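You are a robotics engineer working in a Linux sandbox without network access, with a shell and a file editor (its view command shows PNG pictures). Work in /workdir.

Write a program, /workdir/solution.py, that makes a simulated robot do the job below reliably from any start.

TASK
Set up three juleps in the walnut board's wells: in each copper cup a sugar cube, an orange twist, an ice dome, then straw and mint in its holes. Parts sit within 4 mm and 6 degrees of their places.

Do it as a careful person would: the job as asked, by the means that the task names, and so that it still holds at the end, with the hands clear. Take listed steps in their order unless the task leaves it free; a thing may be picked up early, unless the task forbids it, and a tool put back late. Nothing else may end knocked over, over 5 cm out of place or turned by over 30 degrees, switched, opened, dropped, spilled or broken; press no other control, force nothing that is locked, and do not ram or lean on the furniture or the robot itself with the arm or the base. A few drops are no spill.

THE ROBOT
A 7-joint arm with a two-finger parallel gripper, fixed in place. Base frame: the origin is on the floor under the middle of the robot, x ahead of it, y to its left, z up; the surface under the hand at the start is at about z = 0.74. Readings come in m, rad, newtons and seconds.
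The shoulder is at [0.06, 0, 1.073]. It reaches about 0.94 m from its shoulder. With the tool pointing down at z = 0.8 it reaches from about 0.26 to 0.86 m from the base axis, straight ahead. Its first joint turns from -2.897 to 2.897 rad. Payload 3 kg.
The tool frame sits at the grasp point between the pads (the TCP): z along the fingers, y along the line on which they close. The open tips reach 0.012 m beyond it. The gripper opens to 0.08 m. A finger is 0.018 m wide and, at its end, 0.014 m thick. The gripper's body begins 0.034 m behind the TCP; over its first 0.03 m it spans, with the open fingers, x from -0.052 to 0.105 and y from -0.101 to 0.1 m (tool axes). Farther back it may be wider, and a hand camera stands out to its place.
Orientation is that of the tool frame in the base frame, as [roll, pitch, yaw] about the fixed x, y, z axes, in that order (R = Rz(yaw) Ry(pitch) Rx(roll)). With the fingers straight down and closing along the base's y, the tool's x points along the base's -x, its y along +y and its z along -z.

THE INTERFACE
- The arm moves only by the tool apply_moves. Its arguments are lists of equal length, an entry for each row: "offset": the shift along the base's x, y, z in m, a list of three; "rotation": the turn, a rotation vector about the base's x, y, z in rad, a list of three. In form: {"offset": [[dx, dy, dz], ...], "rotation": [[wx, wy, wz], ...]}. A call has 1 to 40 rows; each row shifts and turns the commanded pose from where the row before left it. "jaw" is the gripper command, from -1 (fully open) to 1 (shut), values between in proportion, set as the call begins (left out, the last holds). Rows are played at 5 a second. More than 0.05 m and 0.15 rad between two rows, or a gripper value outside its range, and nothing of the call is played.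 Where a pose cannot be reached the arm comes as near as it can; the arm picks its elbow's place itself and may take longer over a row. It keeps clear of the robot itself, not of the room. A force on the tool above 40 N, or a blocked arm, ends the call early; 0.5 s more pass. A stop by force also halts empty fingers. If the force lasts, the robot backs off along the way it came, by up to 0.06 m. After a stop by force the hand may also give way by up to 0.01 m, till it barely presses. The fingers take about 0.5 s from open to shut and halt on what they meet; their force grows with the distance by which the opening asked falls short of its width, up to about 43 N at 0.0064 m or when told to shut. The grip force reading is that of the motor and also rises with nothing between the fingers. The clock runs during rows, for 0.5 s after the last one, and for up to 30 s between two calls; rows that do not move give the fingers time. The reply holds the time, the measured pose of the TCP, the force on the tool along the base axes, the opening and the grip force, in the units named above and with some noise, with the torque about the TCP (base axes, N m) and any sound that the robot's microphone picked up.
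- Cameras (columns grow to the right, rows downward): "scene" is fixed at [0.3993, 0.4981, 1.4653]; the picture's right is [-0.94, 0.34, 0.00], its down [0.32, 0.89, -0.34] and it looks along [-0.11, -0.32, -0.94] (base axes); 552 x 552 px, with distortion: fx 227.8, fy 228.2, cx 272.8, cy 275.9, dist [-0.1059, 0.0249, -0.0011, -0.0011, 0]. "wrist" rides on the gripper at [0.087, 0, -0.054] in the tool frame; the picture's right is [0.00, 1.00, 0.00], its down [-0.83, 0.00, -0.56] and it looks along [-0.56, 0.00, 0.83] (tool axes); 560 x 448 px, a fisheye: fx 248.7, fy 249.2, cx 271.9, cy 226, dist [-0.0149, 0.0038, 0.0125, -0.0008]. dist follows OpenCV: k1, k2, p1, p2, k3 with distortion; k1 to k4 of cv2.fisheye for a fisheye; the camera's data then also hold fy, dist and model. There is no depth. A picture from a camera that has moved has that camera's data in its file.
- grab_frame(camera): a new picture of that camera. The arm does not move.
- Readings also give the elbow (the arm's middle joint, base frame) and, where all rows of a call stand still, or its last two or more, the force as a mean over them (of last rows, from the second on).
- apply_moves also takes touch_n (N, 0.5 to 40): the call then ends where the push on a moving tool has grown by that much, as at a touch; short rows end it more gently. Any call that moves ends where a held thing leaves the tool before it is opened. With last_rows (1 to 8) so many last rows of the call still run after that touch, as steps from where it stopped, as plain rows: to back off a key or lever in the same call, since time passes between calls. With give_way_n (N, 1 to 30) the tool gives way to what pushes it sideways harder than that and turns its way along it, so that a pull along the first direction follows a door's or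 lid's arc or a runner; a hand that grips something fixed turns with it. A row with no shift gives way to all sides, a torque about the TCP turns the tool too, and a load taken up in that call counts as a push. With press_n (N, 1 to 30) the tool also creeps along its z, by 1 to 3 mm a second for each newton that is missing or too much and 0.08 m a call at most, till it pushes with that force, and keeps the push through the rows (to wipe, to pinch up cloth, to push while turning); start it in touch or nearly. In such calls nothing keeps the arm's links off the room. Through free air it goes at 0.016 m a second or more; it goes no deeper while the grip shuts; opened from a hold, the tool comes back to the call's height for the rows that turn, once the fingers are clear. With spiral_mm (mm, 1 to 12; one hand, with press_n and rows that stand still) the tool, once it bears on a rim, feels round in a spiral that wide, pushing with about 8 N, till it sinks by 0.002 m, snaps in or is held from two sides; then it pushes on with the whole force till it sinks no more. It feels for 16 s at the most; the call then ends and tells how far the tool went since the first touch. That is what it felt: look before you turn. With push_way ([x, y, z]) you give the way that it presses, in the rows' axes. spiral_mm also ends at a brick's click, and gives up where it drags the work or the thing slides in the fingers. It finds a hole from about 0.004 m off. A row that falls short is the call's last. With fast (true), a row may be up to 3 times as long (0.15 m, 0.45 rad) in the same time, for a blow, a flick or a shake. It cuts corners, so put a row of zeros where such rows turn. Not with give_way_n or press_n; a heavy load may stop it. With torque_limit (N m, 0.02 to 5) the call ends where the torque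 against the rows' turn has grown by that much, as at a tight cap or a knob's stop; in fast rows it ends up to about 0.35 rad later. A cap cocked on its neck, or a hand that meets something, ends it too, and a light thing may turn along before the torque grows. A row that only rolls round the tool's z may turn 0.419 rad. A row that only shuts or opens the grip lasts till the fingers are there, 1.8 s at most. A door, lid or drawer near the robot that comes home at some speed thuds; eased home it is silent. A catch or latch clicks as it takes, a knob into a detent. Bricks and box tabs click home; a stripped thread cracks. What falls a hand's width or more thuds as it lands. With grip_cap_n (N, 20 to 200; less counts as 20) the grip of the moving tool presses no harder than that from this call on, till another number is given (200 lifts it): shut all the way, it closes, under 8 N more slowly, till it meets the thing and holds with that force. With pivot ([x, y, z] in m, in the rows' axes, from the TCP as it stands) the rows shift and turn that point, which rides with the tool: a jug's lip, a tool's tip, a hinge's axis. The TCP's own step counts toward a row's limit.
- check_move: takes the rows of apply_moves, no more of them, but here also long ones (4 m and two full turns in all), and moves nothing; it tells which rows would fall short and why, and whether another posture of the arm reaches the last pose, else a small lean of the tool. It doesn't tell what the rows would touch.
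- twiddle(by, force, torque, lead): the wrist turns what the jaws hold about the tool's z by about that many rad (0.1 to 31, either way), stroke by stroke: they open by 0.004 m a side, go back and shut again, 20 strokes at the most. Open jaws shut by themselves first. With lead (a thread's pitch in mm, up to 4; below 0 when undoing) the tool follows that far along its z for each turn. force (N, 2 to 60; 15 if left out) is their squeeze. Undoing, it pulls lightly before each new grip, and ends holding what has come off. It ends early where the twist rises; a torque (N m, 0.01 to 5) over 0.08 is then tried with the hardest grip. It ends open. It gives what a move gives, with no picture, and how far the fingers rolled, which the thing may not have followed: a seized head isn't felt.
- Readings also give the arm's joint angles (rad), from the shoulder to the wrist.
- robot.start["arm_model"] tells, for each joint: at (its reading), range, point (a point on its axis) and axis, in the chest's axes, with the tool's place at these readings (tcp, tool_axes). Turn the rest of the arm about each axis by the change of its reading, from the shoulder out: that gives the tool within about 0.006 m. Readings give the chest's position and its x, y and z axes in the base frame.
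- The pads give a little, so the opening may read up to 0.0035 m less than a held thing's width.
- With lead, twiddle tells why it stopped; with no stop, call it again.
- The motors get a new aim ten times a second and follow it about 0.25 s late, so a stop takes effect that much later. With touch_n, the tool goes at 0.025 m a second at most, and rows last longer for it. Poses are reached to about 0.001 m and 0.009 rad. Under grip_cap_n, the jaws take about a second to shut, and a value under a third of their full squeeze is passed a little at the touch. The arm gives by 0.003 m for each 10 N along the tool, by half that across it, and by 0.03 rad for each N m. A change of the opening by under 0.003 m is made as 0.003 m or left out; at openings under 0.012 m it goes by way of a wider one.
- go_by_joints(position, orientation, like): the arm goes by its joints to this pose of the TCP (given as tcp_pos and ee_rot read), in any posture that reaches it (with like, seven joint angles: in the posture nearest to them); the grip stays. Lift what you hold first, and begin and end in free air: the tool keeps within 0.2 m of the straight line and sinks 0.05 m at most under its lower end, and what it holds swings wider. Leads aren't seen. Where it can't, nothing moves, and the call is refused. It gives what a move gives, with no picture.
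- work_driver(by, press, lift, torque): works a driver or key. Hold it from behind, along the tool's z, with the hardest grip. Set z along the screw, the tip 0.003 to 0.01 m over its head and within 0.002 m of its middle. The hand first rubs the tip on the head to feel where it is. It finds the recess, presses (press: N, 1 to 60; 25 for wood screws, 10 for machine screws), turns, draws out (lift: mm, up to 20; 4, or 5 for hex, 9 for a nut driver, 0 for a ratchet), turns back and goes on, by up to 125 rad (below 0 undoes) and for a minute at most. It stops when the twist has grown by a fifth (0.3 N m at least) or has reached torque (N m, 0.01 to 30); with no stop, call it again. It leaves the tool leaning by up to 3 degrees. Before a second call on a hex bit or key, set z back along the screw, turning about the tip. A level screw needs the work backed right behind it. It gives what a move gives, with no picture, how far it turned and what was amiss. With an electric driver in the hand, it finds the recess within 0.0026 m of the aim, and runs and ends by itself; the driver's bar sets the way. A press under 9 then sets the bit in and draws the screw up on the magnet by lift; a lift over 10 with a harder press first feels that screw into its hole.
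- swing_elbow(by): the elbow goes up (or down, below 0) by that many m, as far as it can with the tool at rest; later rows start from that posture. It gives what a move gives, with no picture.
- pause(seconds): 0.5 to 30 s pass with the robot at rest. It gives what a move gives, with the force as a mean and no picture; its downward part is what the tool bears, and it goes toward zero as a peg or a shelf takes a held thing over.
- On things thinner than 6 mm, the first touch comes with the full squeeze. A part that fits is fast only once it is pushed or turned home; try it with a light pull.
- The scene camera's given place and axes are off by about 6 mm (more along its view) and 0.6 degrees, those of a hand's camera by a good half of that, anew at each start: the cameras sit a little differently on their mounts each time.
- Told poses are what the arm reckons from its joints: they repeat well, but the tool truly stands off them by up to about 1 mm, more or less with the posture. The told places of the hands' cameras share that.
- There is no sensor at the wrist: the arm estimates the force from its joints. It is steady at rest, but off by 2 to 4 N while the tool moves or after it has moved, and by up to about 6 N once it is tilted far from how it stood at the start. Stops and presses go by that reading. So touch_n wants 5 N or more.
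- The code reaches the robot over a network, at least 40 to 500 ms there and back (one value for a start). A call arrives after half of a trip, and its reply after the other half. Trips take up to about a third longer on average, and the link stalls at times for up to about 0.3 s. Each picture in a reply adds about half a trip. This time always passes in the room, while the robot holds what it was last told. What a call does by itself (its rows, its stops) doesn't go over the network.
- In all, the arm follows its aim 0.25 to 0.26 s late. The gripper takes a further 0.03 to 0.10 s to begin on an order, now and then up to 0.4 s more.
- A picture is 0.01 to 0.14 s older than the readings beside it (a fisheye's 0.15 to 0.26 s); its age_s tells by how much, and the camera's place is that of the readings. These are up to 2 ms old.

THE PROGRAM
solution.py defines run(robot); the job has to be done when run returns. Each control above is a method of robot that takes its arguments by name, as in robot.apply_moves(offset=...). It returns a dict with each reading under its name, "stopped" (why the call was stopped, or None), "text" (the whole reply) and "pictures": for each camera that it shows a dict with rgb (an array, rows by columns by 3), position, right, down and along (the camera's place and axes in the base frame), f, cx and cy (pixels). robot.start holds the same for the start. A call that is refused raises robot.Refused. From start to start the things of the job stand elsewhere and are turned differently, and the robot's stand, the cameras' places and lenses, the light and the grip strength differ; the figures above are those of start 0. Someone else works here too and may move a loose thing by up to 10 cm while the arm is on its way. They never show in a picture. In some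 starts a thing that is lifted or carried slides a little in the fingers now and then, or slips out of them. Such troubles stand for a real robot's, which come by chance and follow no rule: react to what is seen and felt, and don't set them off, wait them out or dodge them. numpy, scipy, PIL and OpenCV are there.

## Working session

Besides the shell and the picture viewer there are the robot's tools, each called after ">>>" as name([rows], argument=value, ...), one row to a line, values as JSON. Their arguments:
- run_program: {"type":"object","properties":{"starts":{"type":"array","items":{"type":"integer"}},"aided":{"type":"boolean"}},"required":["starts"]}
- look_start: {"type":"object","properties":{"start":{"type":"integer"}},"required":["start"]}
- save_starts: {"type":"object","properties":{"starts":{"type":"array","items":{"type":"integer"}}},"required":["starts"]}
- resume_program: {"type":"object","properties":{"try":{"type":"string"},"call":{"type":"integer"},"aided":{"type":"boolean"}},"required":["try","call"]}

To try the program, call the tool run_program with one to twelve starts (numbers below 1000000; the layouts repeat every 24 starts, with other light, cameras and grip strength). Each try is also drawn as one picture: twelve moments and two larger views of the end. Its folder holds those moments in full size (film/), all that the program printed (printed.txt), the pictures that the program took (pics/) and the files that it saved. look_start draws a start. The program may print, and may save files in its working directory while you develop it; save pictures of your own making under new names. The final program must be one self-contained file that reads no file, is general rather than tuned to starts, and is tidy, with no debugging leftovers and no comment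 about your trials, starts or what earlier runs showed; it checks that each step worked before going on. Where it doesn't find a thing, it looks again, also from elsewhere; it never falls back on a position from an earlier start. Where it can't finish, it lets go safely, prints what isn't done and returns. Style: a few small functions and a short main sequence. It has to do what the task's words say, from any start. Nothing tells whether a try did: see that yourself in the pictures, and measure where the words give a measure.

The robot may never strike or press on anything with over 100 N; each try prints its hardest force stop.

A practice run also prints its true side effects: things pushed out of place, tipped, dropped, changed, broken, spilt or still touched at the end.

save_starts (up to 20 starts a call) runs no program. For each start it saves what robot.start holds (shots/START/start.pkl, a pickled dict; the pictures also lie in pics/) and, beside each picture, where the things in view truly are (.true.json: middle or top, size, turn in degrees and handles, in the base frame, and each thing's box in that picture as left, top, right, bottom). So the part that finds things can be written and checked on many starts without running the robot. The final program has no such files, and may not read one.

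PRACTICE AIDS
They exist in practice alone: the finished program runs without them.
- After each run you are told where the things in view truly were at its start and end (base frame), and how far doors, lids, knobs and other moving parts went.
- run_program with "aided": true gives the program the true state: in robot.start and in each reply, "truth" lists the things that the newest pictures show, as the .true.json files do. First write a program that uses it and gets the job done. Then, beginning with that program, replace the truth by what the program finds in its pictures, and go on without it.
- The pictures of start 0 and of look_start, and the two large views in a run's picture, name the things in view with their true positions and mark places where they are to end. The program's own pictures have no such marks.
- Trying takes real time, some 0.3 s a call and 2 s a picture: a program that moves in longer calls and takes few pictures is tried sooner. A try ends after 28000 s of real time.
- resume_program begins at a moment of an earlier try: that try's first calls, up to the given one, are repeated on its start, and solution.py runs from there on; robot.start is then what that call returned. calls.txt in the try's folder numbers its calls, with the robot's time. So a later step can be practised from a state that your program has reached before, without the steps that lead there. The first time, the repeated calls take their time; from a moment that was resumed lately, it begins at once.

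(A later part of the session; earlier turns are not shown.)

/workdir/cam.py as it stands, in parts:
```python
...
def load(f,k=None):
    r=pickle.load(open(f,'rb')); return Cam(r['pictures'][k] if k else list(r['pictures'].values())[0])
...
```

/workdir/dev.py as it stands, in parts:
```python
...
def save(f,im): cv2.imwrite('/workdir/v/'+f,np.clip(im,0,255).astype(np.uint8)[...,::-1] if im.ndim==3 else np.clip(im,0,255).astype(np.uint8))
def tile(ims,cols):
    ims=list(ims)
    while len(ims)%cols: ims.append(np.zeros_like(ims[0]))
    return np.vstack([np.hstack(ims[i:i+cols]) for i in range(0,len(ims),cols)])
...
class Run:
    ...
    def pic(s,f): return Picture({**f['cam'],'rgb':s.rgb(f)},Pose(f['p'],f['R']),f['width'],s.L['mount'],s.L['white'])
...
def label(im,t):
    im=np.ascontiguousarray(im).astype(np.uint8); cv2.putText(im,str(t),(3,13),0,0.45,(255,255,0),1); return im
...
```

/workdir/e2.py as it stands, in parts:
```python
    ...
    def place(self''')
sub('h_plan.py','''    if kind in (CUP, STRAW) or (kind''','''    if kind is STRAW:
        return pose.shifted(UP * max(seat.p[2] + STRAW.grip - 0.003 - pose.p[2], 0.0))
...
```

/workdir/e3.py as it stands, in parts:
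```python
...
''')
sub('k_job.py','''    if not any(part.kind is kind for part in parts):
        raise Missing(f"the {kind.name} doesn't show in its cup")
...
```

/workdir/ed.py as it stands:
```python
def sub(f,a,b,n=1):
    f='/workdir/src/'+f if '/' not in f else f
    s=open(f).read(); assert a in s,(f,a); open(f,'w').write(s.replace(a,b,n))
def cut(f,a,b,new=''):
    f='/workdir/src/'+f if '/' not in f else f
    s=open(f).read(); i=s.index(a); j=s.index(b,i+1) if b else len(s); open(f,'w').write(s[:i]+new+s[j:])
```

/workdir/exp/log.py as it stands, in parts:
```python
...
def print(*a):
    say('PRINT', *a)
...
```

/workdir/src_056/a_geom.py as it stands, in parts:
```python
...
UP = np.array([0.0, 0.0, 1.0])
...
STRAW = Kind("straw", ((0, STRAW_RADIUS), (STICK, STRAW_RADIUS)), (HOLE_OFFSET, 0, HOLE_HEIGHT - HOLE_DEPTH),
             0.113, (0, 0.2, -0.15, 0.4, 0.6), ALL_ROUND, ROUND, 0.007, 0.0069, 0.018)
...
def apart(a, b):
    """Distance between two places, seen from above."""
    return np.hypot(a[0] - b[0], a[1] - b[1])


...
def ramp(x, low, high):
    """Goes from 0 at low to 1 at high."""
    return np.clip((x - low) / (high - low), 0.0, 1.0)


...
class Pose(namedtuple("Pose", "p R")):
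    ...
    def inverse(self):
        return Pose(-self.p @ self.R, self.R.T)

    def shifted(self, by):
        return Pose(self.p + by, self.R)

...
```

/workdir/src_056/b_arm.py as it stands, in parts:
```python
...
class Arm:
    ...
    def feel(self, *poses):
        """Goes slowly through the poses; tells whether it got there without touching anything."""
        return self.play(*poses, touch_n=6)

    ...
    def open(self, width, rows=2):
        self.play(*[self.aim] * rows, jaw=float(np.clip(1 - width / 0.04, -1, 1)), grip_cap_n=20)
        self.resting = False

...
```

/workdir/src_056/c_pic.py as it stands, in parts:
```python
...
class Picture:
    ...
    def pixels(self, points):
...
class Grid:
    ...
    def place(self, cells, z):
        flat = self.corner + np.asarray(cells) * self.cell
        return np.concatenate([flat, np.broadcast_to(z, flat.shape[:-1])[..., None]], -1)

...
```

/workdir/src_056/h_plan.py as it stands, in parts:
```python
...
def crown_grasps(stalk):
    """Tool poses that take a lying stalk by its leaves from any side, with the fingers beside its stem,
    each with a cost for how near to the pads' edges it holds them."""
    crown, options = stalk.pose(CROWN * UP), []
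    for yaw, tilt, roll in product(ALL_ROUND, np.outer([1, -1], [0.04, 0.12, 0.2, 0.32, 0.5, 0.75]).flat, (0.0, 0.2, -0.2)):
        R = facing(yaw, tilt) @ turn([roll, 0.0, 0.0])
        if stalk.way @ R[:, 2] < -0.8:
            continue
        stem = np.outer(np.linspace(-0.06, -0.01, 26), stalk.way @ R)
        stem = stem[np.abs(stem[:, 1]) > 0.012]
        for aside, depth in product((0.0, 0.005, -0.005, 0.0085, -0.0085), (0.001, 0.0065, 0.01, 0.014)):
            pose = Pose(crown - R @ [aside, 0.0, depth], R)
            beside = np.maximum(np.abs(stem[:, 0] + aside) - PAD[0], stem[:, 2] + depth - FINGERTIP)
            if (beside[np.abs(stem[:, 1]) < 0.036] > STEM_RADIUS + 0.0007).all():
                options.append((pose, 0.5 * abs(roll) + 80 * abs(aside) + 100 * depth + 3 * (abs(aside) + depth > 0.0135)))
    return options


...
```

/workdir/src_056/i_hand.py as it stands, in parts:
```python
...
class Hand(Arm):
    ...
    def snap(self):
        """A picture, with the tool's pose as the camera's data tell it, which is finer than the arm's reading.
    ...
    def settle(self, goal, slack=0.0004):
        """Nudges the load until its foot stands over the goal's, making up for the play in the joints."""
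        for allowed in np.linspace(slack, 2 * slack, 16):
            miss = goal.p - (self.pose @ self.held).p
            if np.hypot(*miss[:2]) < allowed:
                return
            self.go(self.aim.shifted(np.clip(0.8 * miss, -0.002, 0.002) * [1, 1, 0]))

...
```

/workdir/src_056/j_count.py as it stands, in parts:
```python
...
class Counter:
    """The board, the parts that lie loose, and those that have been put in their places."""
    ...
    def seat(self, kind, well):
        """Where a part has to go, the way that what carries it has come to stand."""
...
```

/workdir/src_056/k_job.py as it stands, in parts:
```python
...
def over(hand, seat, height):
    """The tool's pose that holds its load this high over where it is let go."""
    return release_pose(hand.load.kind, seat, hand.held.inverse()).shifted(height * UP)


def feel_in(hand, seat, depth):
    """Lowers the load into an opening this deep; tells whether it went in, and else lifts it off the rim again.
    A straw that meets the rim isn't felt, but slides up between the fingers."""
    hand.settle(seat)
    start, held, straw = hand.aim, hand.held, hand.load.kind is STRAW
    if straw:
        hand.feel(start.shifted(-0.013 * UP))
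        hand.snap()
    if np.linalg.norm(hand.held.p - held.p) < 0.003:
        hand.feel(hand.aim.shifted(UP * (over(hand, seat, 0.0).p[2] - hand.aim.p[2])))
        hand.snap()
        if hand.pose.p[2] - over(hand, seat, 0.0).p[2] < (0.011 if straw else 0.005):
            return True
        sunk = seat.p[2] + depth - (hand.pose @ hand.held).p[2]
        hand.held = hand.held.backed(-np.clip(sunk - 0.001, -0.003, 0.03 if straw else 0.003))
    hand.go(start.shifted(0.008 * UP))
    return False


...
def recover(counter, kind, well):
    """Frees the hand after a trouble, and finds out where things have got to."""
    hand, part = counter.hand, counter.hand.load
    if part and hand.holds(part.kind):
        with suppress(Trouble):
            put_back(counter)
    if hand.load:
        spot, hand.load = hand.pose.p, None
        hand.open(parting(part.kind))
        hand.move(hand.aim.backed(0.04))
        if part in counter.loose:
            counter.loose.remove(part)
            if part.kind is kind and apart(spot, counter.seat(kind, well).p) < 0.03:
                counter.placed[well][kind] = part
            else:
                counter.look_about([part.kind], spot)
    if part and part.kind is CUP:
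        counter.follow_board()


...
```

```bash
cd /workdir && python3 - <<'E'
from ed import *
cut('k_job.py','def feel_in(','        hand.feel(hand.aim.shifted(UP * (over(hand, seat, 0.0)','''def dips_in(hand):
    """Dips a straw into its hole; tells whether it went in. One that meets the rim slides up between the fingers."""
    held = hand.held
    free = hand.feel(hand.aim.shifted(-0.012 * UP))
    hand.snap()
    return free and held.inverse()(hand.held.p)[2] < 0.0025


def feel_in(hand, seat, depth):
    """Lowers the load into an opening this deep; tells whether it went in, and else lifts it off the rim again."""
    hand.settle(seat)
    start, straw = hand.aim, hand.load.kind is STRAW
    if not straw or dips_in(hand):
''')
sub('h_plan.py','(0.001, 0.0065, 0.01, 0.014)','(0.001, 0.0065, 0.01)')
sub('k_job.py','apart(spot, counter.seat(kind, well).p) < 0.03','apart(spot, counter.place(kind, well).p) < 0.03')
E
sed -n '/^def dips_in/,/^def edge_in/p' src/k_job.py; grep -h FELL runs/056_*/log.txt | cut -c1-260
```

```text
def dips_in(hand):
    """Dips a straw into its hole; tells whether it went in. One that meets the rim slides up between the fingers."""
    held = hand.held
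    free = hand.feel(hand.aim.shifted(-0.012 * UP))
    hand.snap()
    return free and held.inverse()(hand.held.p)[2] < 0.0025


def feel_in(hand, seat, depth):
    """Lowers the load into an opening this deep; tells whether it went in, and else lifts it off the rim again."""
    hand.settle(seat)
    start, straw = hand.aim, hand.load.kind is STRAW
    if not straw or dips_in(hand):
        hand.feel(hand.aim.shifted(UP * (over(hand, seat, 0.0).p[2] - hand.aim.p[2])))
        hand.snap()
        if hand.pose.p[2] - over(hand, seat, 0.0).p[2] < (0.011 if straw else 0.005):
            return True
        sunk = seat.p[2] + depth - (hand.pose @ hand.held).p[2]
        hand.held = hand.held.backed(-np.clip(sunk - 0.001, -0.003, 0.03 if straw else 0.003))
    hand.go(start.shifted(0.008 * UP))
    return False


def edge_in(hand, seat):
 654 1047.2 FELL [470.3 129.6 740. ] []
 689 1093.7 FELL [226.3 335.6 740. ] [{'name': 'orange twist', 'centre': [0.2, 0.346, 0.747], 'size': [0.024, 0.016, 0.014], 'yaw': -46.0, 'tilt': 0, 'foot_top_z': [0.74, 0.754]}]
 726 1141.5 FELL [220.3 361.6 740. ] [{'name': 'crushed ice dome', 'centre': [0.247, 0.34, 0.767], 'size': [0.058, 0.058, 0.08], 'yaw': -87.0, 'tilt': 81, 'foot_top_z': [0.72, 0.814]}]
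 764 1202.3 FELL [116.3 501.6 740. ] [{'name': 'copper julep cup', 'centre': [0.065, 0.579, 0.768], 'size': [0.06, 0.06, 0.095], 'yaw': 29.0, 'tilt': 87, 'foot_top_z': [0.731, 0.804]}]
 803 1254.9 FELL [754.3   5.6 740. ] [{'name': 'crushed ice dome', 'centre': [0.736, 0.078, 0.772], 'size': [0.058, 0.058, 0.08], 'yaw': -20.0, 'tilt': 85, 'foot_top_z': [0.727, 0.816]}]
 852 1318.5 FELL [ -9.7 663.6 740. ] [{'name': 'black paper straw', 'centre': [-0.032, 0.629, 0.743], 'size': [0.007, 0.007, 0.125], 'yaw': -45.0, 'tilt': 90, 'foot_top_z': [0.74, 0.747]}]
 888 1365.6 FELL [-73.7 723.6 740. ] [{'name': 'copper julep cup', 'centre': [-1.026, 1.119, 0.028], 'size': [0.06, 0.06, 0.095], 'yaw': -124.0, 'tilt': 87, 'foot_top_z': [-0.017, 0.072]}]
 738 1151.3 FELL [617.2  28.7 740. ] [{'name': 'black paper straw', 'centre': [0.685, 0.036, 0.77], 'size': [0.007, 0.007, 0.125], 'yaw': -98.0, 'tilt': 64, 'foot_top_z': [0.739, 0.802]}]
 773 1197.9 FELL [373.2 -79.3 740. ] [{'name': 'orange twist', 'centre': [0.389, -0.06, 0.747], 'size': [0.024, 0.016, 0.014], 'yaw': -122.0, 'tilt': 0, 'foot_top_z': [0.74, 0.754]}]
 808 1245.5 FELL [617.2  28.7 740. ] [{'name': 'crushed ice dome', 'centre': [0.574, -0.007, 0.767], 'size': [0.058, 0.058, 0.08], 'yaw': 158.0, 'tilt': 81, 'foot_top_z': [0.728, 0.806]}]
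 843 1293.3 FELL [ 509.2 -245.3  740. ] [{'name': 'copper julep cup', 'centre': [0.534, -0.248, 0.791], 'size': [0.06, 0.06, 0.095], 'yaw': 94.0, 'tilt': 0, 'foot_top_z': [0.744, 0.839]}]
 882 1348.6 FELL [771.2 326.7 740. ] []
 937 1423.9 FELL [623.2 328.7 740. ] [{'name': 'copper julep cup', 'centre': [0.591, 0.306, 0.789], 'size': [0.06, 0.06, 0.095], 'yaw': -76.0, 'tilt': 83, 'foot_top_z': [0.741, 0.836]}]
 630  948.2 FELL [ 397.6 -247.9  740. ] [{'name': 'orange twist', 'centre': [0.422, -0.265, 0.747], 'size': [0.024, 0.016, 0.014], 'yaw': -96.0, 'tilt': 0, 'foot_top_z': [0.74, 0.754]}]
 668 1000.8 FELL [ 489.6 -445.9  740. ] [{'name': 'crushed ice dome', 'centre': [0.428, -0.5, 0.767], 'size': [0.058, 0.058, 0.08], 'yaw': -93.0, 'tilt': 81, 'foot_top_z': [0.72, 0.814]}]
 703 1050.3 FELL [ 397.6 -247.9  740. ] [{'name': 'copper julep cup', 'centre': [0.398, -0.171, 0.768], 'size': [0.06, 0.06, 0.095], 'yaw': -164.0, 'tilt': 87, 'foot_top_z': [0.727, 0.808]}]
 486  816.5 FELL [352.1 236.9 740. ] []
 521  868.4 FELL [292.1 394.9 740. ] [{'name': 'orange twist', 'centre': [0.278, 0.418, 0.747], 'size': [0.024, 0.016, 0.014], 'yaw': -36.0, 'tilt': 0, 'foot_top_z': [0.74, 0.754]}]
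 559  924.0 FELL [352.1 236.9 740. ] [{'name': 'crushed ice dome', 'centre': [0.383, 0.286, 0.767], 'size': [0.058, 0.058, 0.08], 'yaw': -12.0, 'tilt': 81, 'foot_top_z': [0.722, 0.812]}]
 597  976.9 FELL [ 26.1 602.9 740. ] [{'name': 'copper julep cup', 'centre': [0.008, 0.628, 0.768], 'size': [0.06, 0.06, 0.095], 'yaw': -115.0, 'tilt': 87, 'foot_top_z': [0.731, 0.804]}]
 609 1015.5 FELL [352.5 347.2 740. ] [{'name': 'orange twist', 'centre': [0.354, 0.37, 0.747], 'size': [0.024, 0.016, 0.014], 'yaw': -45.0, 'tilt': 0, 'foot_top_z': [0.74, 0.754]}]
 646 1075.7 FELL [172.5 383.2 740. ] [{'name': 'crushed ice dome', 'centre': [0.157, 0.374, 0.78], 'size': [0.058, 0.058, 0.08], 'yaw': -46.0, 'tilt': 0, 'foot_top_z': [0.74, 0.82]}]
 712 1180.6 FELL [ 92.5 485.2 740. ] []
 779 1279.2 FELL [-31.5 613.2 740. ] []
 820 1348.9 FELL [206.5 703.2 740. ] [{'name': 'copper julep cup', 'centre': [0.251, 0.825, 0.767], 'size': [0.06, 0.06, 0.095], 'yaw': 159.0, 'tilt': 87, 'foot_top_z': [0.723, 0.812]}]
 748 1115.3 FELL [392.  250.9 740. ] []
 786 1172.2 FELL [252.  408.9 740. ] [{'name': 'orange twist', 'centre': [0.266, 0.391, 0.747], 'size': [0.024, 0.016, 0.014], 'yaw': -48.0, 'tilt': 0, 'foot_top_z': [0.74, 0.754]}]
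 824 1226.8 FELL [392.  250.9 740. ] [{'name': 'crushed ice dome', 'centre': [0.388, -0.334, 0.027], 'size': [0.058, 0.058, 0.08], 'yaw': -47.0, 'tilt': 81, 'foot_top_z': [-0.008, 0.062]}]
 864 1285.5 FELL [534.  108.9 740. ] [{'name': 'copper julep cup', 'centre': [0.558, 0.1, 0.787], 'size': [0.06, 0.06, 0.095], 'yaw': 157.0, 'tilt': 0, 'foot_top_z': [0.74, 0.835]}]
 902 1342.1 FELL [252.  408.9 740. ] []
```

```bash
cd /workdir && cat t118.py | head -40; timeout 500 python3 t118.py 2>&1 | cut -c1-250 | tail -50
```

```text
from dev import *
import re
seen=set()
for d in sorted(glob.glob('/workdir/runs/0[345]*_start*')):
    if not os.path.exists(d+'/log.pkl'): continue
    txt=open(d+'/log.txt').read().split('\n')
    hits=[l for l in txt if ('left the tool' in l or 'slipped' in l) and l.split()[0].isdigit()]
    if not hits: continue
    r=Run(os.path.basename(d)); C=r.L['calls']; last=-9
    for l in hits:
        n=int(l.split()[0])
        if n-last<3: continue
        last=n; c=C[n-1]
        if c['tag'].endswith('grip') or 'pinch' in c['tag'] or not [f for f in r.F if f['call']<=n and f['load']]: continue
        f=[f for f in r.F if f['call']<=n and f['load']][-1]
        g=max(i for i in range(n) if C[i]['tag'].endswith('grip'))
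        kind=f['load']; key=NM and [k for k in NM if k in kind][0]
        foot=(Pose(np.array(c['tcp_pos']),Rotation.from_euler('xyz',c['ee_rot']).as_matrix())@Pose(*f['held'])).p
        after=[t for x in r.F if x['call']>n for t in x['truth'] if key in t['name'] and 'block' not in t['name']][:24]
        before=[t for x in r.F if x['call']<g for t in x['truth'] if key in t['name'] and 'block' not in t['name']][-60:]
        new=[t for t in after if all(np.linalg.norm(np.array(t['centre'])-b['centre'])>0.003 for b in before)]
        t=new[0] if new else None
        ngrips=sum(1 for i in range(1,n) if C[i]['tag'].endswith('grip') and not C[i-1]['tag'].endswith('grip') and 'pinch' not in C[i-1]['tag'])
        print(os.path.basename(d),n,'grip#',ngrips,key,c['tag'][-24:],'dt %.1f'%(c['time_s']-C[g]['time_s']),'foot h %.0f'%((foot[2]-COUNTER)*1e3),'->',t and ('tilt %d z %.0f d %.0f'%(t['tilt'],(t['centre'][2]-COUNTER)*1e3,apart(t['centre'],foot)*1e3)))
039_start73 180 grip# 2 cup set_in dt 7.8 foot h 52 -> None
043_start101 787 grip# 14 cup fetch/look_closely dt 25.6 foot h 107 -> None
043_start101 1319 grip# 26 cup fetch/look_closely dt 24.4 foot h 138 -> tilt 13 z 64 d 287
043_start107 118 grip# 1 cup ecover/put_back/set_down dt 27.9 foot h 40 -> tilt 87 z 48 d 154
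043_start107 478 grip# 9 cup set_in/measure_load dt 5.7 foot h 35 -> tilt 0 z 47 d 28
043_start109 1142 grip# 12 dome set_in dt 6.9 foot h 125 -> None
043_start111 1347 grip# 17 mint lay_out/set_down dt 10.2 foot h 143 -> None
047_start128 223 grip# 3 cup fetch/take dt 2.9 foot h 33 -> None
047_start128 1512 grip# 20 mint fetch/take dt 2.8 foot h 128 -> None
047_start142 136 grip# 2 cup set_cup/measure_load dt 6.0 foot h 111 -> tilt 87 z 27 d 76
050_start109 678 grip# 4 mint nudge dt 457.8 foot h 213 -> tilt 164 z 88 d 118
051_start113 777 grip# 12 dome set_dome dt 7.2 foot h 120 -> tilt 0 z 44 d 3
051_start119 1064 grip# 5 cup ecover/put_back/set_down dt 148.6 foot h 41 -> tilt 88 z 27 d 395
051_start119 1172 grip# 7 cup set_cup/measure_load dt 5.4 foot h 104 -> tilt 87 z 27 d 98
051_start119 2035 grip# 13 mint thread_in/measure_load dt 7.9 foot h 145 -> tilt 83 z 9 d 250
052_start111 294 grip# 6 cup set_cup/measure_load dt 5.8 foot h 65 -> tilt 87 z 27 d 258
053_start102 690 grip# 16 mint  dt 2.5 foot h 81 -> None
053_start111 141 grip# 2 dome set_dome dt 6.8 foot h 124 -> tilt 0 z 74 d 154
053_start73 253 grip# 3 straw fetch dt 2.9 foot h -19 -> None
054_start73 215 grip# 3 mint rake/lay_out/fetch dt 3.0 foot h 52 -> None
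055_start107 659 grip# 14 dome set_dome dt 5.4 foot h 150 -> None
056_start119 727 grip# 6 cup fetch dt 2.9 foot h 6 -> None
056_start21 623 grip# 6 cup fetch dt 3.0 foot h 7 -> None
056_start73 139 grip# 2 cup fetch dt 3.1 foot h 5 -> None
```

```bash
cd /workdir && cat t130.py; cat > t161.py <<'E'
from dev import *
ims=[]; cases=[]
for d in sorted(glob.glob('runs/056_start*')):
    r=Run(os.path.basename(d))
    for e in r.L['events']:
        if e[0]=='fell' and e[4] and e[2] in('copper cup','ice dome') and e[4][0]['centre'][2]>0.7:
            t=e[4][0]; fs=r.F[e[1]-6:e[1]]
            cases.append((os.path.basename(d),e[1],e[2],t))
            for f in (fs[0],fs[3],fs[5]):
                p=r.pic(f); c=p.pixels(np.array(t['centre'])).astype(int); im=np.pad(p.rgb,((100,100),(100,100),(0,0)))
                c=np.clip(c,0,[559,447])
                ims.append(label(im[c[1]:c[1]+200,c[0]:c[0]+200],d[9:]+' t%d'%t['tilt']))
pickle.dump(cases,open('data/fell.pkl','wb'))
save('fell.png',tile(ims,9))
E
python3 t161.py
```

```text
from dev import *
ims=[]
for name in ('047_start142','051_start119','052_start111','043_start107'):
    r=Run(name); best=[]
    for i,f in enumerate(r.F):
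        if 'file' not in f or f['load']: continue
        for t in f['truth']:
            if 'cup' in t['name'] and 70<t['tilt']<110:
                best.append((np.linalg.norm(np.array(f['cam']['position'])-t['centre']),i,t))
    seen=[]
    for d,i,t in sorted(best,key=lambda b:b[0]):
        if sum(np.linalg.norm(np.array(t['centre'])-s)<0.01 for s in seen)>=2: continue
        p=r.pic(r.F[i]); x,y=p.pixels(np.array(t["centre"])).astype(int)
        if not (60<x<500 and 40<y<330): continue
        seen.append(np.array(t["centre"]))
        pad=cv2.copyMakeBorder(p.rgb,100,100,100,100,0); 
        ims.append(label(cv2.resize(pad[y:y+200,x:x+200],(300,300)),'%s %d d%.2f'%(name[-3:],i,d))); print(name,i,r.F[i]['tag'],t)
save('a.png',tile(ims,4))
```

View /workdir/v/fell.png

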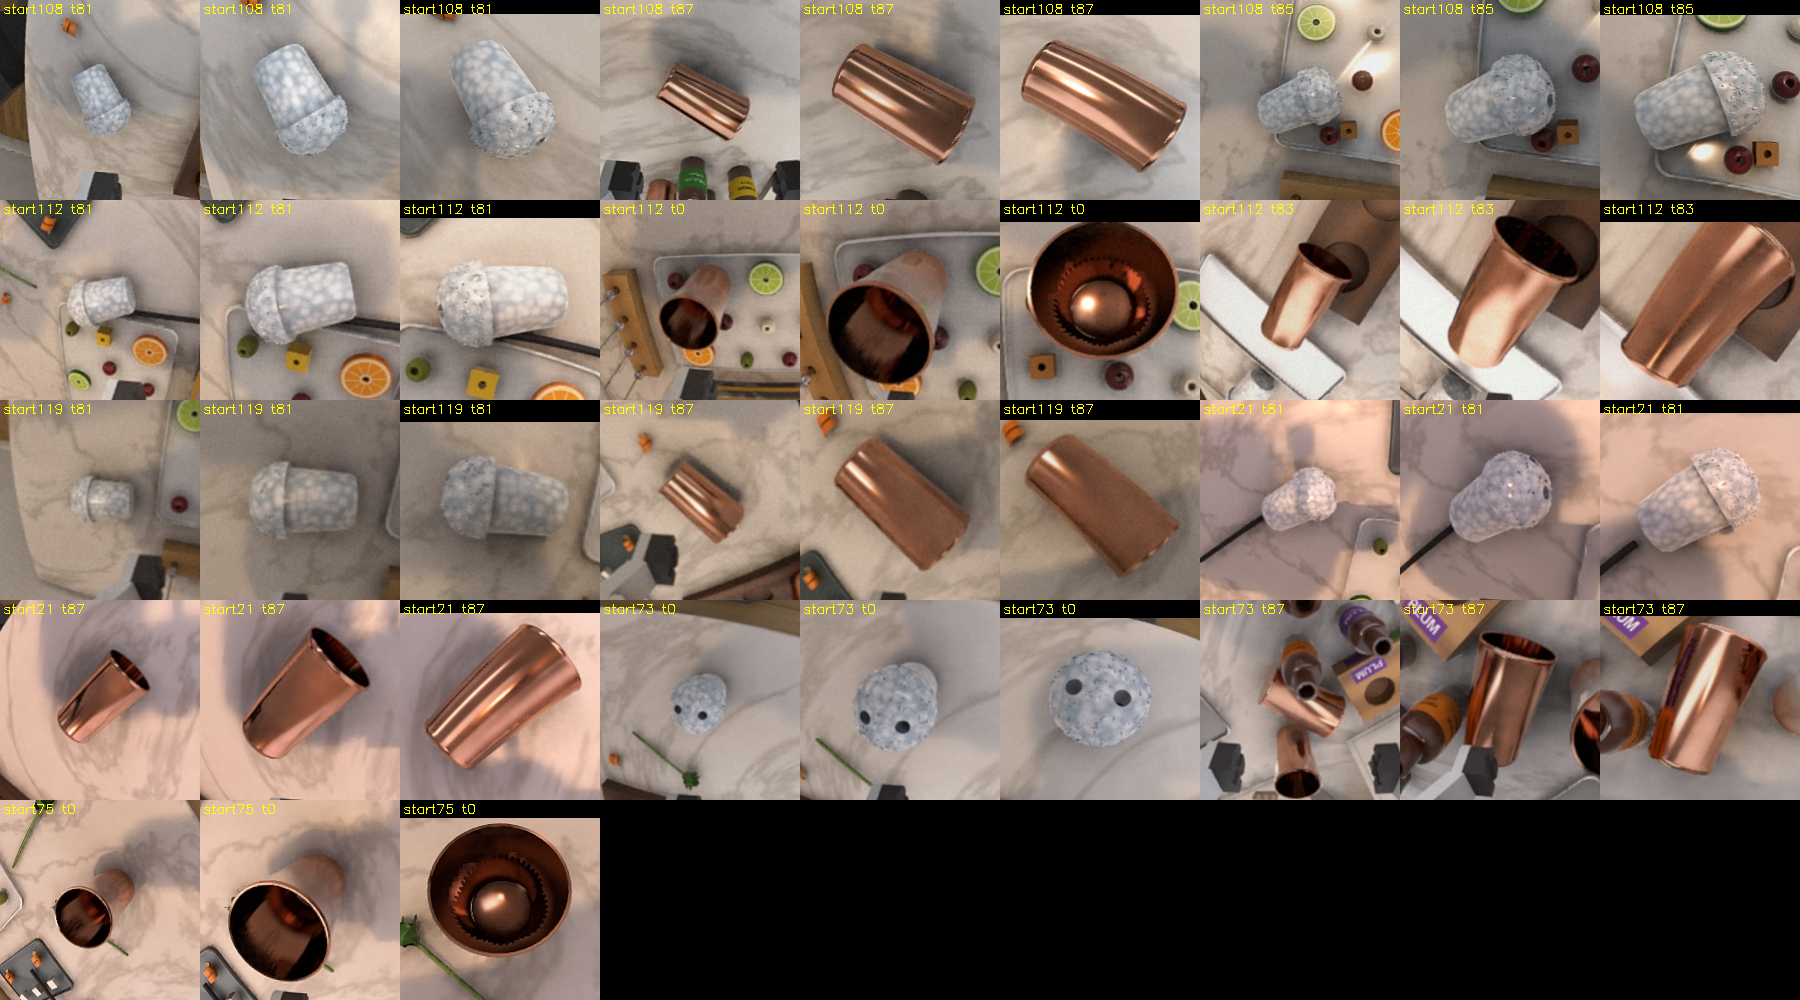

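```bash
cd /workdir && cat > t162.py <<'E'
from dev import *
out=[];lying=[]
for d in sorted(glob.glob('runs/0[45]*_start*')):
    if not os.path.exists(d+'/log.pkl') or '056' in d: continue
    try: r=Run(os.path.basename(d))
    except Exception: continue
    seen=set()
    for i,f in enumerate(r.F):
        for t in f['truth']:
            k=[k for k in('cube','twist','dome','cup') if k in t['name']]
            if not k or f['load']: continue
            k=k[0]
            if k in('cube','twist','dome') and t['foot_top_z'][0]<0.742 and t['tilt']<5 and k not in seen: seen.add(k); print(d[5:],k,'on counter',f['call'],f['step'])
            if k in('cup','dome') and 60<t['tilt']<120 and t['centre'][2]>0.7 and 'file' in f: lying.append((os.path.basename(d),i,k,t))
pickle.dump(lying,open('data/lying.pkl','wb'))
import collections
print(collections.Counter((l[0],l[2],tuple(l[3]['centre'])) for l in lying))
E
timeout 560 python3 t162.py | cut -c1-1500
```

```text
Counter({('052_start111', 'cup', (0.543, 0.411, 0.767)): 337, ('055_start119', 'cup', (0.425, -0.042, 0.779)): 328, ('043_start107', 'cup', (0.474, 0.566, 0.777)): 287, ('043_start106', 'cup', (0.462, -0.035, 0.767)): 258, ('043_start106', 'dome', (0.789, 0.185, 0.766)): 258, ('043_start106', 'cup', (0.517, 0.039, 0.788)): 258, ('047_start142', 'cup', (0.59, 0.357, 0.767)): 257, ('051_start119', 'cup', (0.261, 0.515, 0.767)): 216, ('043_start106', 'dome', (0.374, -0.116, 0.766)): 189, ('051_start119', 'cup', (0.775, 0.202, 0.767)): 184, ('055_start119', 'dome', (0.429, -0.188, 0.767)): 136, ('043_start101', 'cup', (0.664, 0.168, 0.775)): 70, ('043_start106', 'dome', (0.423, -0.183, 0.766)): 69, ('055_start119', 'dome', (0.331, -0.241, 0.766)): 69, ('055_start119', 'dome', (0.341, -0.243, 0.766)): 51, ('043_start107',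 'cup', (0.45, 0.545, 0.788)): 28, ('055_start119', 'dome', (0.337, -0.24, 0.766)): 24, ('055_start119', 'dome', (0.437, -0.173, 0.766)): 12, ('055_start119', 'dome', (0.436, -0.174, 0.766)): 10, ('043_start107', 'cup', (0.438, 0.529, 0.788)): 8, ('055_start119', 'dome', (0.435, -0.173, 0.766)): 8, ('055_start119', 'dome', (0.34, -0.242, 0.766)): 8, ('055_start119', 'dome', (0.369, -0.211, 0.767)): 5, ('055_start119', 'dome', (0.437, -0.175, 0.766)): 4, ('055_start119', 'dome', (0.441, -0.167, 0.766)): 1})
```

```bash
cd /workdir && ./sm.sh 055 | grep -A14 start119 | cut -c1-330; grep -E "STOP|SOUND|PRINT" runs/055_start119/log.txt | cut -c1-120 | head -40
```

```text
== 055_start119 3278 calls 5180 s
   cup1 @124 c (1.4 0 0)
   cube2 @259 laid poke*4 (c 2.9 2 0)
   cube1 @455 poke*3 (c 1.6 0 0)
   twist2 @635 poke*13 (c 1.9 0 0)(t 2.9 2 0)
   twist0 @959 973:trouble: twist isn't where 1025:trouble: mint isn't where  poke*24 1368:trouble: mint isn't where  poke*13 (c 1.9 1 0)(t 2.4 0 0)
   straw2 @1748 1857:trouble: fingers missed st (471.5 0 0 X) 1955:trouble: straw didn't arri (1.1 0 0)
   straw1 @2369 c 2218:trouble: straw doesn't han 2303:trouble: no straw can be f*2
   straw0 @2433 2369:trouble: no straw can be f*2
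   stalk2 @3228 2509:trouble: mint isn't where  2525:trouble: fingers met somet (2.5 0 4)*2
   stalk1 @3242 laid (89.3 0 4 X) 2670:trouble: mint didn't arriv 2693:trouble: arm met something laid (89.3 0 4 X) 2792:trouble: mint didn't arriv laid (89.3 0 4 X) 2945:trouble: mint didn't arriv (89.3 0 4 X) 3003:trouble: mint didn't arriv laid (89.3 0 4 X) 3264:trouble: mint didn't arriv 3264:trouble: mint is out of re
   stalk0 @3264 (145.5 0 99 X)*3 3273:not done: straw of julep 1 3273:not done: straw of julep 2 3273:not done: mint of julep 2
== 055_start142 1453 calls 2363 s
   cube1 @303 poke*3 (c 1.5 0 0)
   cube0 @452 laid (c 1.2 0 0)
 161  227.0 STOP set_cup/edge_in stopped in row 1: the force on the tool changed by as much as was asked; the commanded 
 176  243.6 STOP set_cup/edge_in stopped in row 2: the force on the tool changed by as much as was asked; the commanded 
 311  432.5 STOP fetch/take stopped in row 1: the force on the tool changed by as much as was asked; the commanded pose 
 553  834.5 STOP nudge/put_back/set_down stopped in row 2: the force on the tool changed by as much as was asked; the co
 868 1401.5 STOP nudge/poke stopped in row 1: the force on the tool changed by as much as was asked; the commanded pose 
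 933 1538.0 STOP fetch/take stopped in row 2: the force on the tool changed by as much as was asked; the commanded pose 
 936 1541.0 STOP fetch/take stopped in row 1: the force on the tool changed by as much as was asked; the commanded pose 
 973 1586.3 PRINT trouble: the orange twist isn't where it was
 984 1601.4 STOP fetch/take stopped in row 2: the force on the tool changed by as much as was asked; the commanded pose 
1025 1661.0 PRINT trouble: the mint stalk isn't where it was
1146 1845.4 STOP nudge/poke stopped in row 1: the force on the tool changed by as much as was asked; the commanded pose 
1342 2139.4 STOP nudge/put_back/set_down stopped in row 2: the force on the tool changed by as much as was asked; the co
1368 2177.1 PRINT trouble: the mint stalk isn't where it was
1498 2375.7 STOP nudge/put_back/set_down stopped in row 2: the force on the tool changed by as much as was asked; the co
1621 2576.8 STOP nudge/put_back/set_down stopped in row 2: the force on the tool changed by as much as was asked; the co
1857 2930.4 PRINT trouble: the fingers missed the straw
1955 3087.2 PRINT trouble: the straw didn't arrive in its place
2207 3457.0 STOP thread_in/feel_in stopped in row 2: the force on the tool changed by as much as was asked; the commande
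2218 3472.2 PRINT trouble: the straw doesn't hang as it should
2303 3584.5 PRINT trouble: no straw can be found
2369 3665.8 PRINT trouble: no straw can be found
2433 3744.6 PRINT trouble: no straw can be found
2495 3821.7 PRINT trouble: no straw can be found
2509 3849.0 PRINT trouble: the mint stalk isn't where it was
2523 3870.1 STOP fetch/take stopped in row 1: the force on the tool changed by as much as was asked; the commanded pose 
2525 3872.1 PRINT trouble: the fingers met something beside the mint stalk
2670 4114.4 PRINT trouble: the mint stalk didn't arrive in its place
2693 4151.1 STOP lay_out/set_down stopped in row 1: the force on the tool passed its limit at 61 N (the readings are fro
2693 4151.1 PRINT trouble: the arm met something on its way
2721 4196.3 STOP lay_out/set_down stopped in row 2: the force on the tool changed by as much as was asked; the commanded
2792 4307.4 PRINT trouble: the mint stalk didn't arrive in its place
2870 4411.2 STOP lay_out/fetch/take stopped in row 2: the force on the tool changed by as much as was asked; the command
2945 4532.4 PRINT trouble: the mint stalk didn't arrive in its place
3003 4624.5 PRINT trouble: the mint stalk didn't arrive in its place
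3264 5057.8 PRINT trouble: the mint stalk didn't arrive in its place
3264 5057.8 PRINT trouble: the mint stalk is out of reach
3273 5084.0 PRINT not done: the straw of julep 1
3273 5084.0 PRINT not done: the straw of julep 2
3273 5084.0 PRINT not done: the mint stalk of julep 2
```

```bash
cd /workdir && awk '($1>=2180 && $1<=2305) || ($1>=2560 && $1<=2700)' runs/055_start119/log.txt | grep -v -E "plan|settle" | cut -c1-190 | head -60
```

```text
2193 3433.9    pinch True 0.0067 2.0
2198 3437.9    held fetch off [ 0.9 -1.1  3.7] tilt 0/0 yaw 3 w 6.7 f 1.8 level [-3.2  1.6]
2200 3446.2    held thread_in/measure_load off [ 0.5 -0.1  5.5] tilt 0/0 yaw 3 w 6.7 f 1.5 level [-1.5 -0.8]
2200 3446.2    fit_held q 1.00 moved [ 3.   0.2 -0.6] true-est [-2.1  0.5 -5.5] yaw 3 tilt 0
2204 3451.9    held thread_in off [ 0.6 -0.6  6.8] tilt 1/0 yaw 3 w 6.7 f 1.7 level [0.4 0. ]
2207 3457.0 STOP thread_in/feel_in stopped in row 2: the force on the tool changed by as much as was asked; the commanded pose now lies on the row's line, as far along as the tool got [-0.3,
2209 3458.2    held thread_in/feel_in off [-0.3 -0.3  2.9] tilt 1/0 yaw 3 w 6.7 f 1.5 level [0.4 0. ]
2210 3459.2    CAUGHT
2212 3462.7    held thread_in/measure_load off [ 9.4 -0.2 33.3] tilt 3/0 yaw 2 w 6.7 f 1.8 level [ 2.4 -3.9]
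2212 3462.7    fit_held q 0.00 moved [10.3 -0.1 -3. ] true-est [ -0.6  -0.2 -34.7] yaw 2 tilt 3
2214 3464.7    held thread_in/measure_load off [ 9.2 -0.7 33.1] tilt 3/0 yaw 2 w 6.7 f 2.2 level [ 2.4 -3.9]
2214 3464.7    fit_held q 0.00 moved [10.  -0.4 -2.9] true-est [ -0.9   0.3 -34.5] yaw 2 tilt 3
2216 3469.6    held thread_in/measure_load off [ 9.3 -0.5 32.8] tilt 3/0 yaw 2 w 6.7 f 2.1 level [ 2.4 -3.9]
2216 3469.6    fit_held q 0.00 moved [10.2 -0.4 -3. ] true-est [ -0.6  -0.1 -34.2] yaw 2 tilt 3
2218 3472.2    held thread_in/measure_load off [ 9.1  0.1 32.2] tilt 3/0 yaw 2 w 6.7 f 1.6 level [ 2.4 -3.9]
2218 3472.2    fit_held q 0.00 moved [10.3 -0.2 -3. ] true-est [ -0.7  -0.5 -33.6] yaw 2 tilt 3
2218 3472.2 PRINT trouble: the straw doesn't hang as it should
2223 3483.9    held recover/put_back/thread_in/measure_load off [ 5.  -1.3 15.7] tilt 5/0 yaw 3 w 6.7 f 1.5 level [-0.3  0.2]
2223 3483.9    fit_held q 0.00 moved [10.  -0.7 -2.9] true-est [  0.8  -1.1 -16.6] yaw 3 tilt 5
2225 3485.8    held recover/put_back/thread_in/measure_load off [-4.2 -0.9 12.2] tilt 11/0 yaw -7 w 7.0 f 1.6 level [-0.3  0.2]
2225 3485.8    fit_held q 0.97 moved [-9.7 -0.7  1.5] true-est [  3.8  -2.7 -11.2] yaw -7 tilt 11
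2237 3508.8 CALL go_by_joints time_s: 3508.8 tcp_pos: [0.5117, -0.1299, 1.0896] ee_rot: [-2.991, -0.124, -2.116] contact_force: [-
2237 3508.8    UNWIND
2241 3514.3    about []
2303 3584.5 PRINT trouble: no straw can be found
2303 3584.5 FIT  straw 0
2561 3916.2    held thread_in/feel_in off [ 1.6  0.  -1.2] tilt 0/0 yaw 5 w 29.8 f 12.1 level [-2.2  2.9]
2575 3945.4    inspect mint stalk 2 TRUE vs seat: true-est [-1.3  2.1 -0.2] yaw 4 tilt 4 | seen foot [-0.9  2.3 -0.5] mid [ 1.3 -2.1 -0.6] yaw -1.6 tilt 4.5 q 1.00
2575 3945.4 FIT  mint stalk 1
2575 3945.4    choose [755.3   6.3 749.6] 1.2 [5.  0.  6.5]
2575 3945.4    choose [785.4 135.5 749. ] 0.1 [-0.  0.  1.]
2575 3945.4    choose [755.3   6.3 749.6] 1.2 [5.  0.  6.5]
2575 3945.4    choose [785.4 135.5 749. ] 0.1 [-0.  0.  1.]
2581 3963.7 CALL go_by_joints time_s: 3963.7 tcp_pos: [0.5137, 0.1222, 1.0898] ee_rot: [-3.14, -0.153, -0.259] contact_force: [-0.
2581 3963.7    UNWIND
2585 3968.7    close true-est [-0.2 -1.3 -0.7] yaw -0 tilt 83
2588 3978.9 CALL swing_elbow time_s: 3978.9 tcp_pos: [0.7633, 0.1764, 0.7965] ee_rot: [3.14, 0.044, 2.878] contact_force: [-0.3, 
2599 3989.7    held lay_out/fetch off [-1.8 -3.   0.7] tilt 83/83 yaw 3 w 27.5 f 12.8 level 
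2610 4009.9    laid out
2610 4009.9    choose [755.3   6.3 749.6] 1.2 [5.  0.  6.5]
2610 4009.9    choose [ 396.5 -222.9  747.9] 0.1 [ 0. -0.  1.]
2619 4028.2    close true-est [-1.2  0.7 -0.3] yaw -0 tilt 83
2622 4032.6 CALL swing_elbow time_s: 4032.6 tcp_pos: [0.402, -0.2986, 0.7887] ee_rot: [3.136, -0.698, 1.64] contact_force: [0.6, 
2633 4043.2    held fetch off [ 0.8 -0.9  0.1] tilt 83/83 yaw 2 w 30.1 f 11.6 level 
2638 4055.5    held thread_in/measure_load off [2.4 0.5 0.2] tilt 0/0 yaw 1 w 30.1 f 11.9 level [-2.6 -3.2]
2638 4055.5    fit_held q 0.96 moved [-1.7 -0.9  1.5] true-est [ 2.2 -0.2 -1.8] yaw 1 tilt 0
2642 4059.3    held thread_in off [ 2.5 -0.3  0.2] tilt 1/0 yaw 1 w 30.1 f 11.7 level [ 1.  -0.6]
2645 4062.7    held thread_in/feel_in off [ 2.1 -0.1 -0.5] tilt 1/0 yaw 1 w 30.1 f 11.6 level [ 1.  -0.6]
2652 4081.7 CALL go_by_joints time_s: 4081.7 tcp_pos: [0.5268, 0.0552, 1.09] ee_rot: [3.141, 0.299, 2.389] contact_force: [-1.7, 1
2652 4081.7    UNWIND
2659 4097.9 CALL go_by_joints time_s: 4097.9 tcp_pos: [0.5268, 0.0541, 1.0896] ee_rot: [3.138, 0.298, -0.758] contact_force: [0.2,
2659 4097.9    UNWIND
2663 4103.9    inspect mint stalk 1 TRUE vs seat: true-est [-89.3  -0.5  -0.2] yaw 4 tilt 4 | seen None
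2670 4114.4    about [array([755.3,   6.3, 749.6])]
2670 4114.4 PRINT trouble: the mint stalk didn't arrive in its place
2670 4114.4    choose [755.3   6.3 749.6] 1.2 [5.  0.  6.5]
2677 4129.0    close true-est [-402.3   36.7  131.2] yaw 2 tilt 4
2680 4133.2 CALL swing_elbow time_s: 4133.2 tcp_pos: [0.7764, -0.0213, 0.801] ee_rot: [-2.946, 0.197, -3.135] contact_force: [-0.
2691 4144.3    held lay_out/fetch off [ 378.3    8.  -163.2] tilt 4/83 yaw 2 w 27.2 f 12.0 level 
2693 4151.1 STOP lay_out/set_down stopped in row 1: the force on the tool passed its limit at 61 N (the readings are from after the stop); the commanded pose is now the measured one [-0.7, 1
```

```bash
cd /workdir && cat > t163.py <<'E'
from dev import *
cases=pickle.load(open('data/fell.pkl','rb')); ims=[]; R={}
def copper(p): return ramp(p.red,0.1,0.22)*ramp(p.red-p.blue,0.15,0.35)
def frost(p): return ramp(p.blue-p.red,0.02,0.12)*ramp(p.light,-1.2,-0.8)
for name,n,kind,t in cases:
    if t['tilt']<45: continue
    r=R.setdefault(name,None) or Run(name); R[name]=r
    p=r.pic(r.F[n-2]); c=np.clip(p.pixels(np.array(t['centre'])).astype(int),0,[559,447])
    def crop(im): return np.pad(im,((110,110),(110,110),(0,0)))[c[1]:c[1]+220,c[0]:c[0]+220]
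    g=lambda a: np.uint8(np.clip(a,0,1)*255)[...,None].repeat(3,2)
    ims+=[crop(p.rgb)]+([crop(g(p.red*1.5+0.2)),crop(g(-p.blue*1.5+0.2)),crop(g(copper(p)))] if 'cup' in kind else [crop(g((p.blue-p.red)*2.5+0.3)),crop(g(p.light/2+0.9)),crop(g(frost(p)))])
save('a.png',tile(ims,8))
E
python3 t163.py
```

```text
(no output)
```

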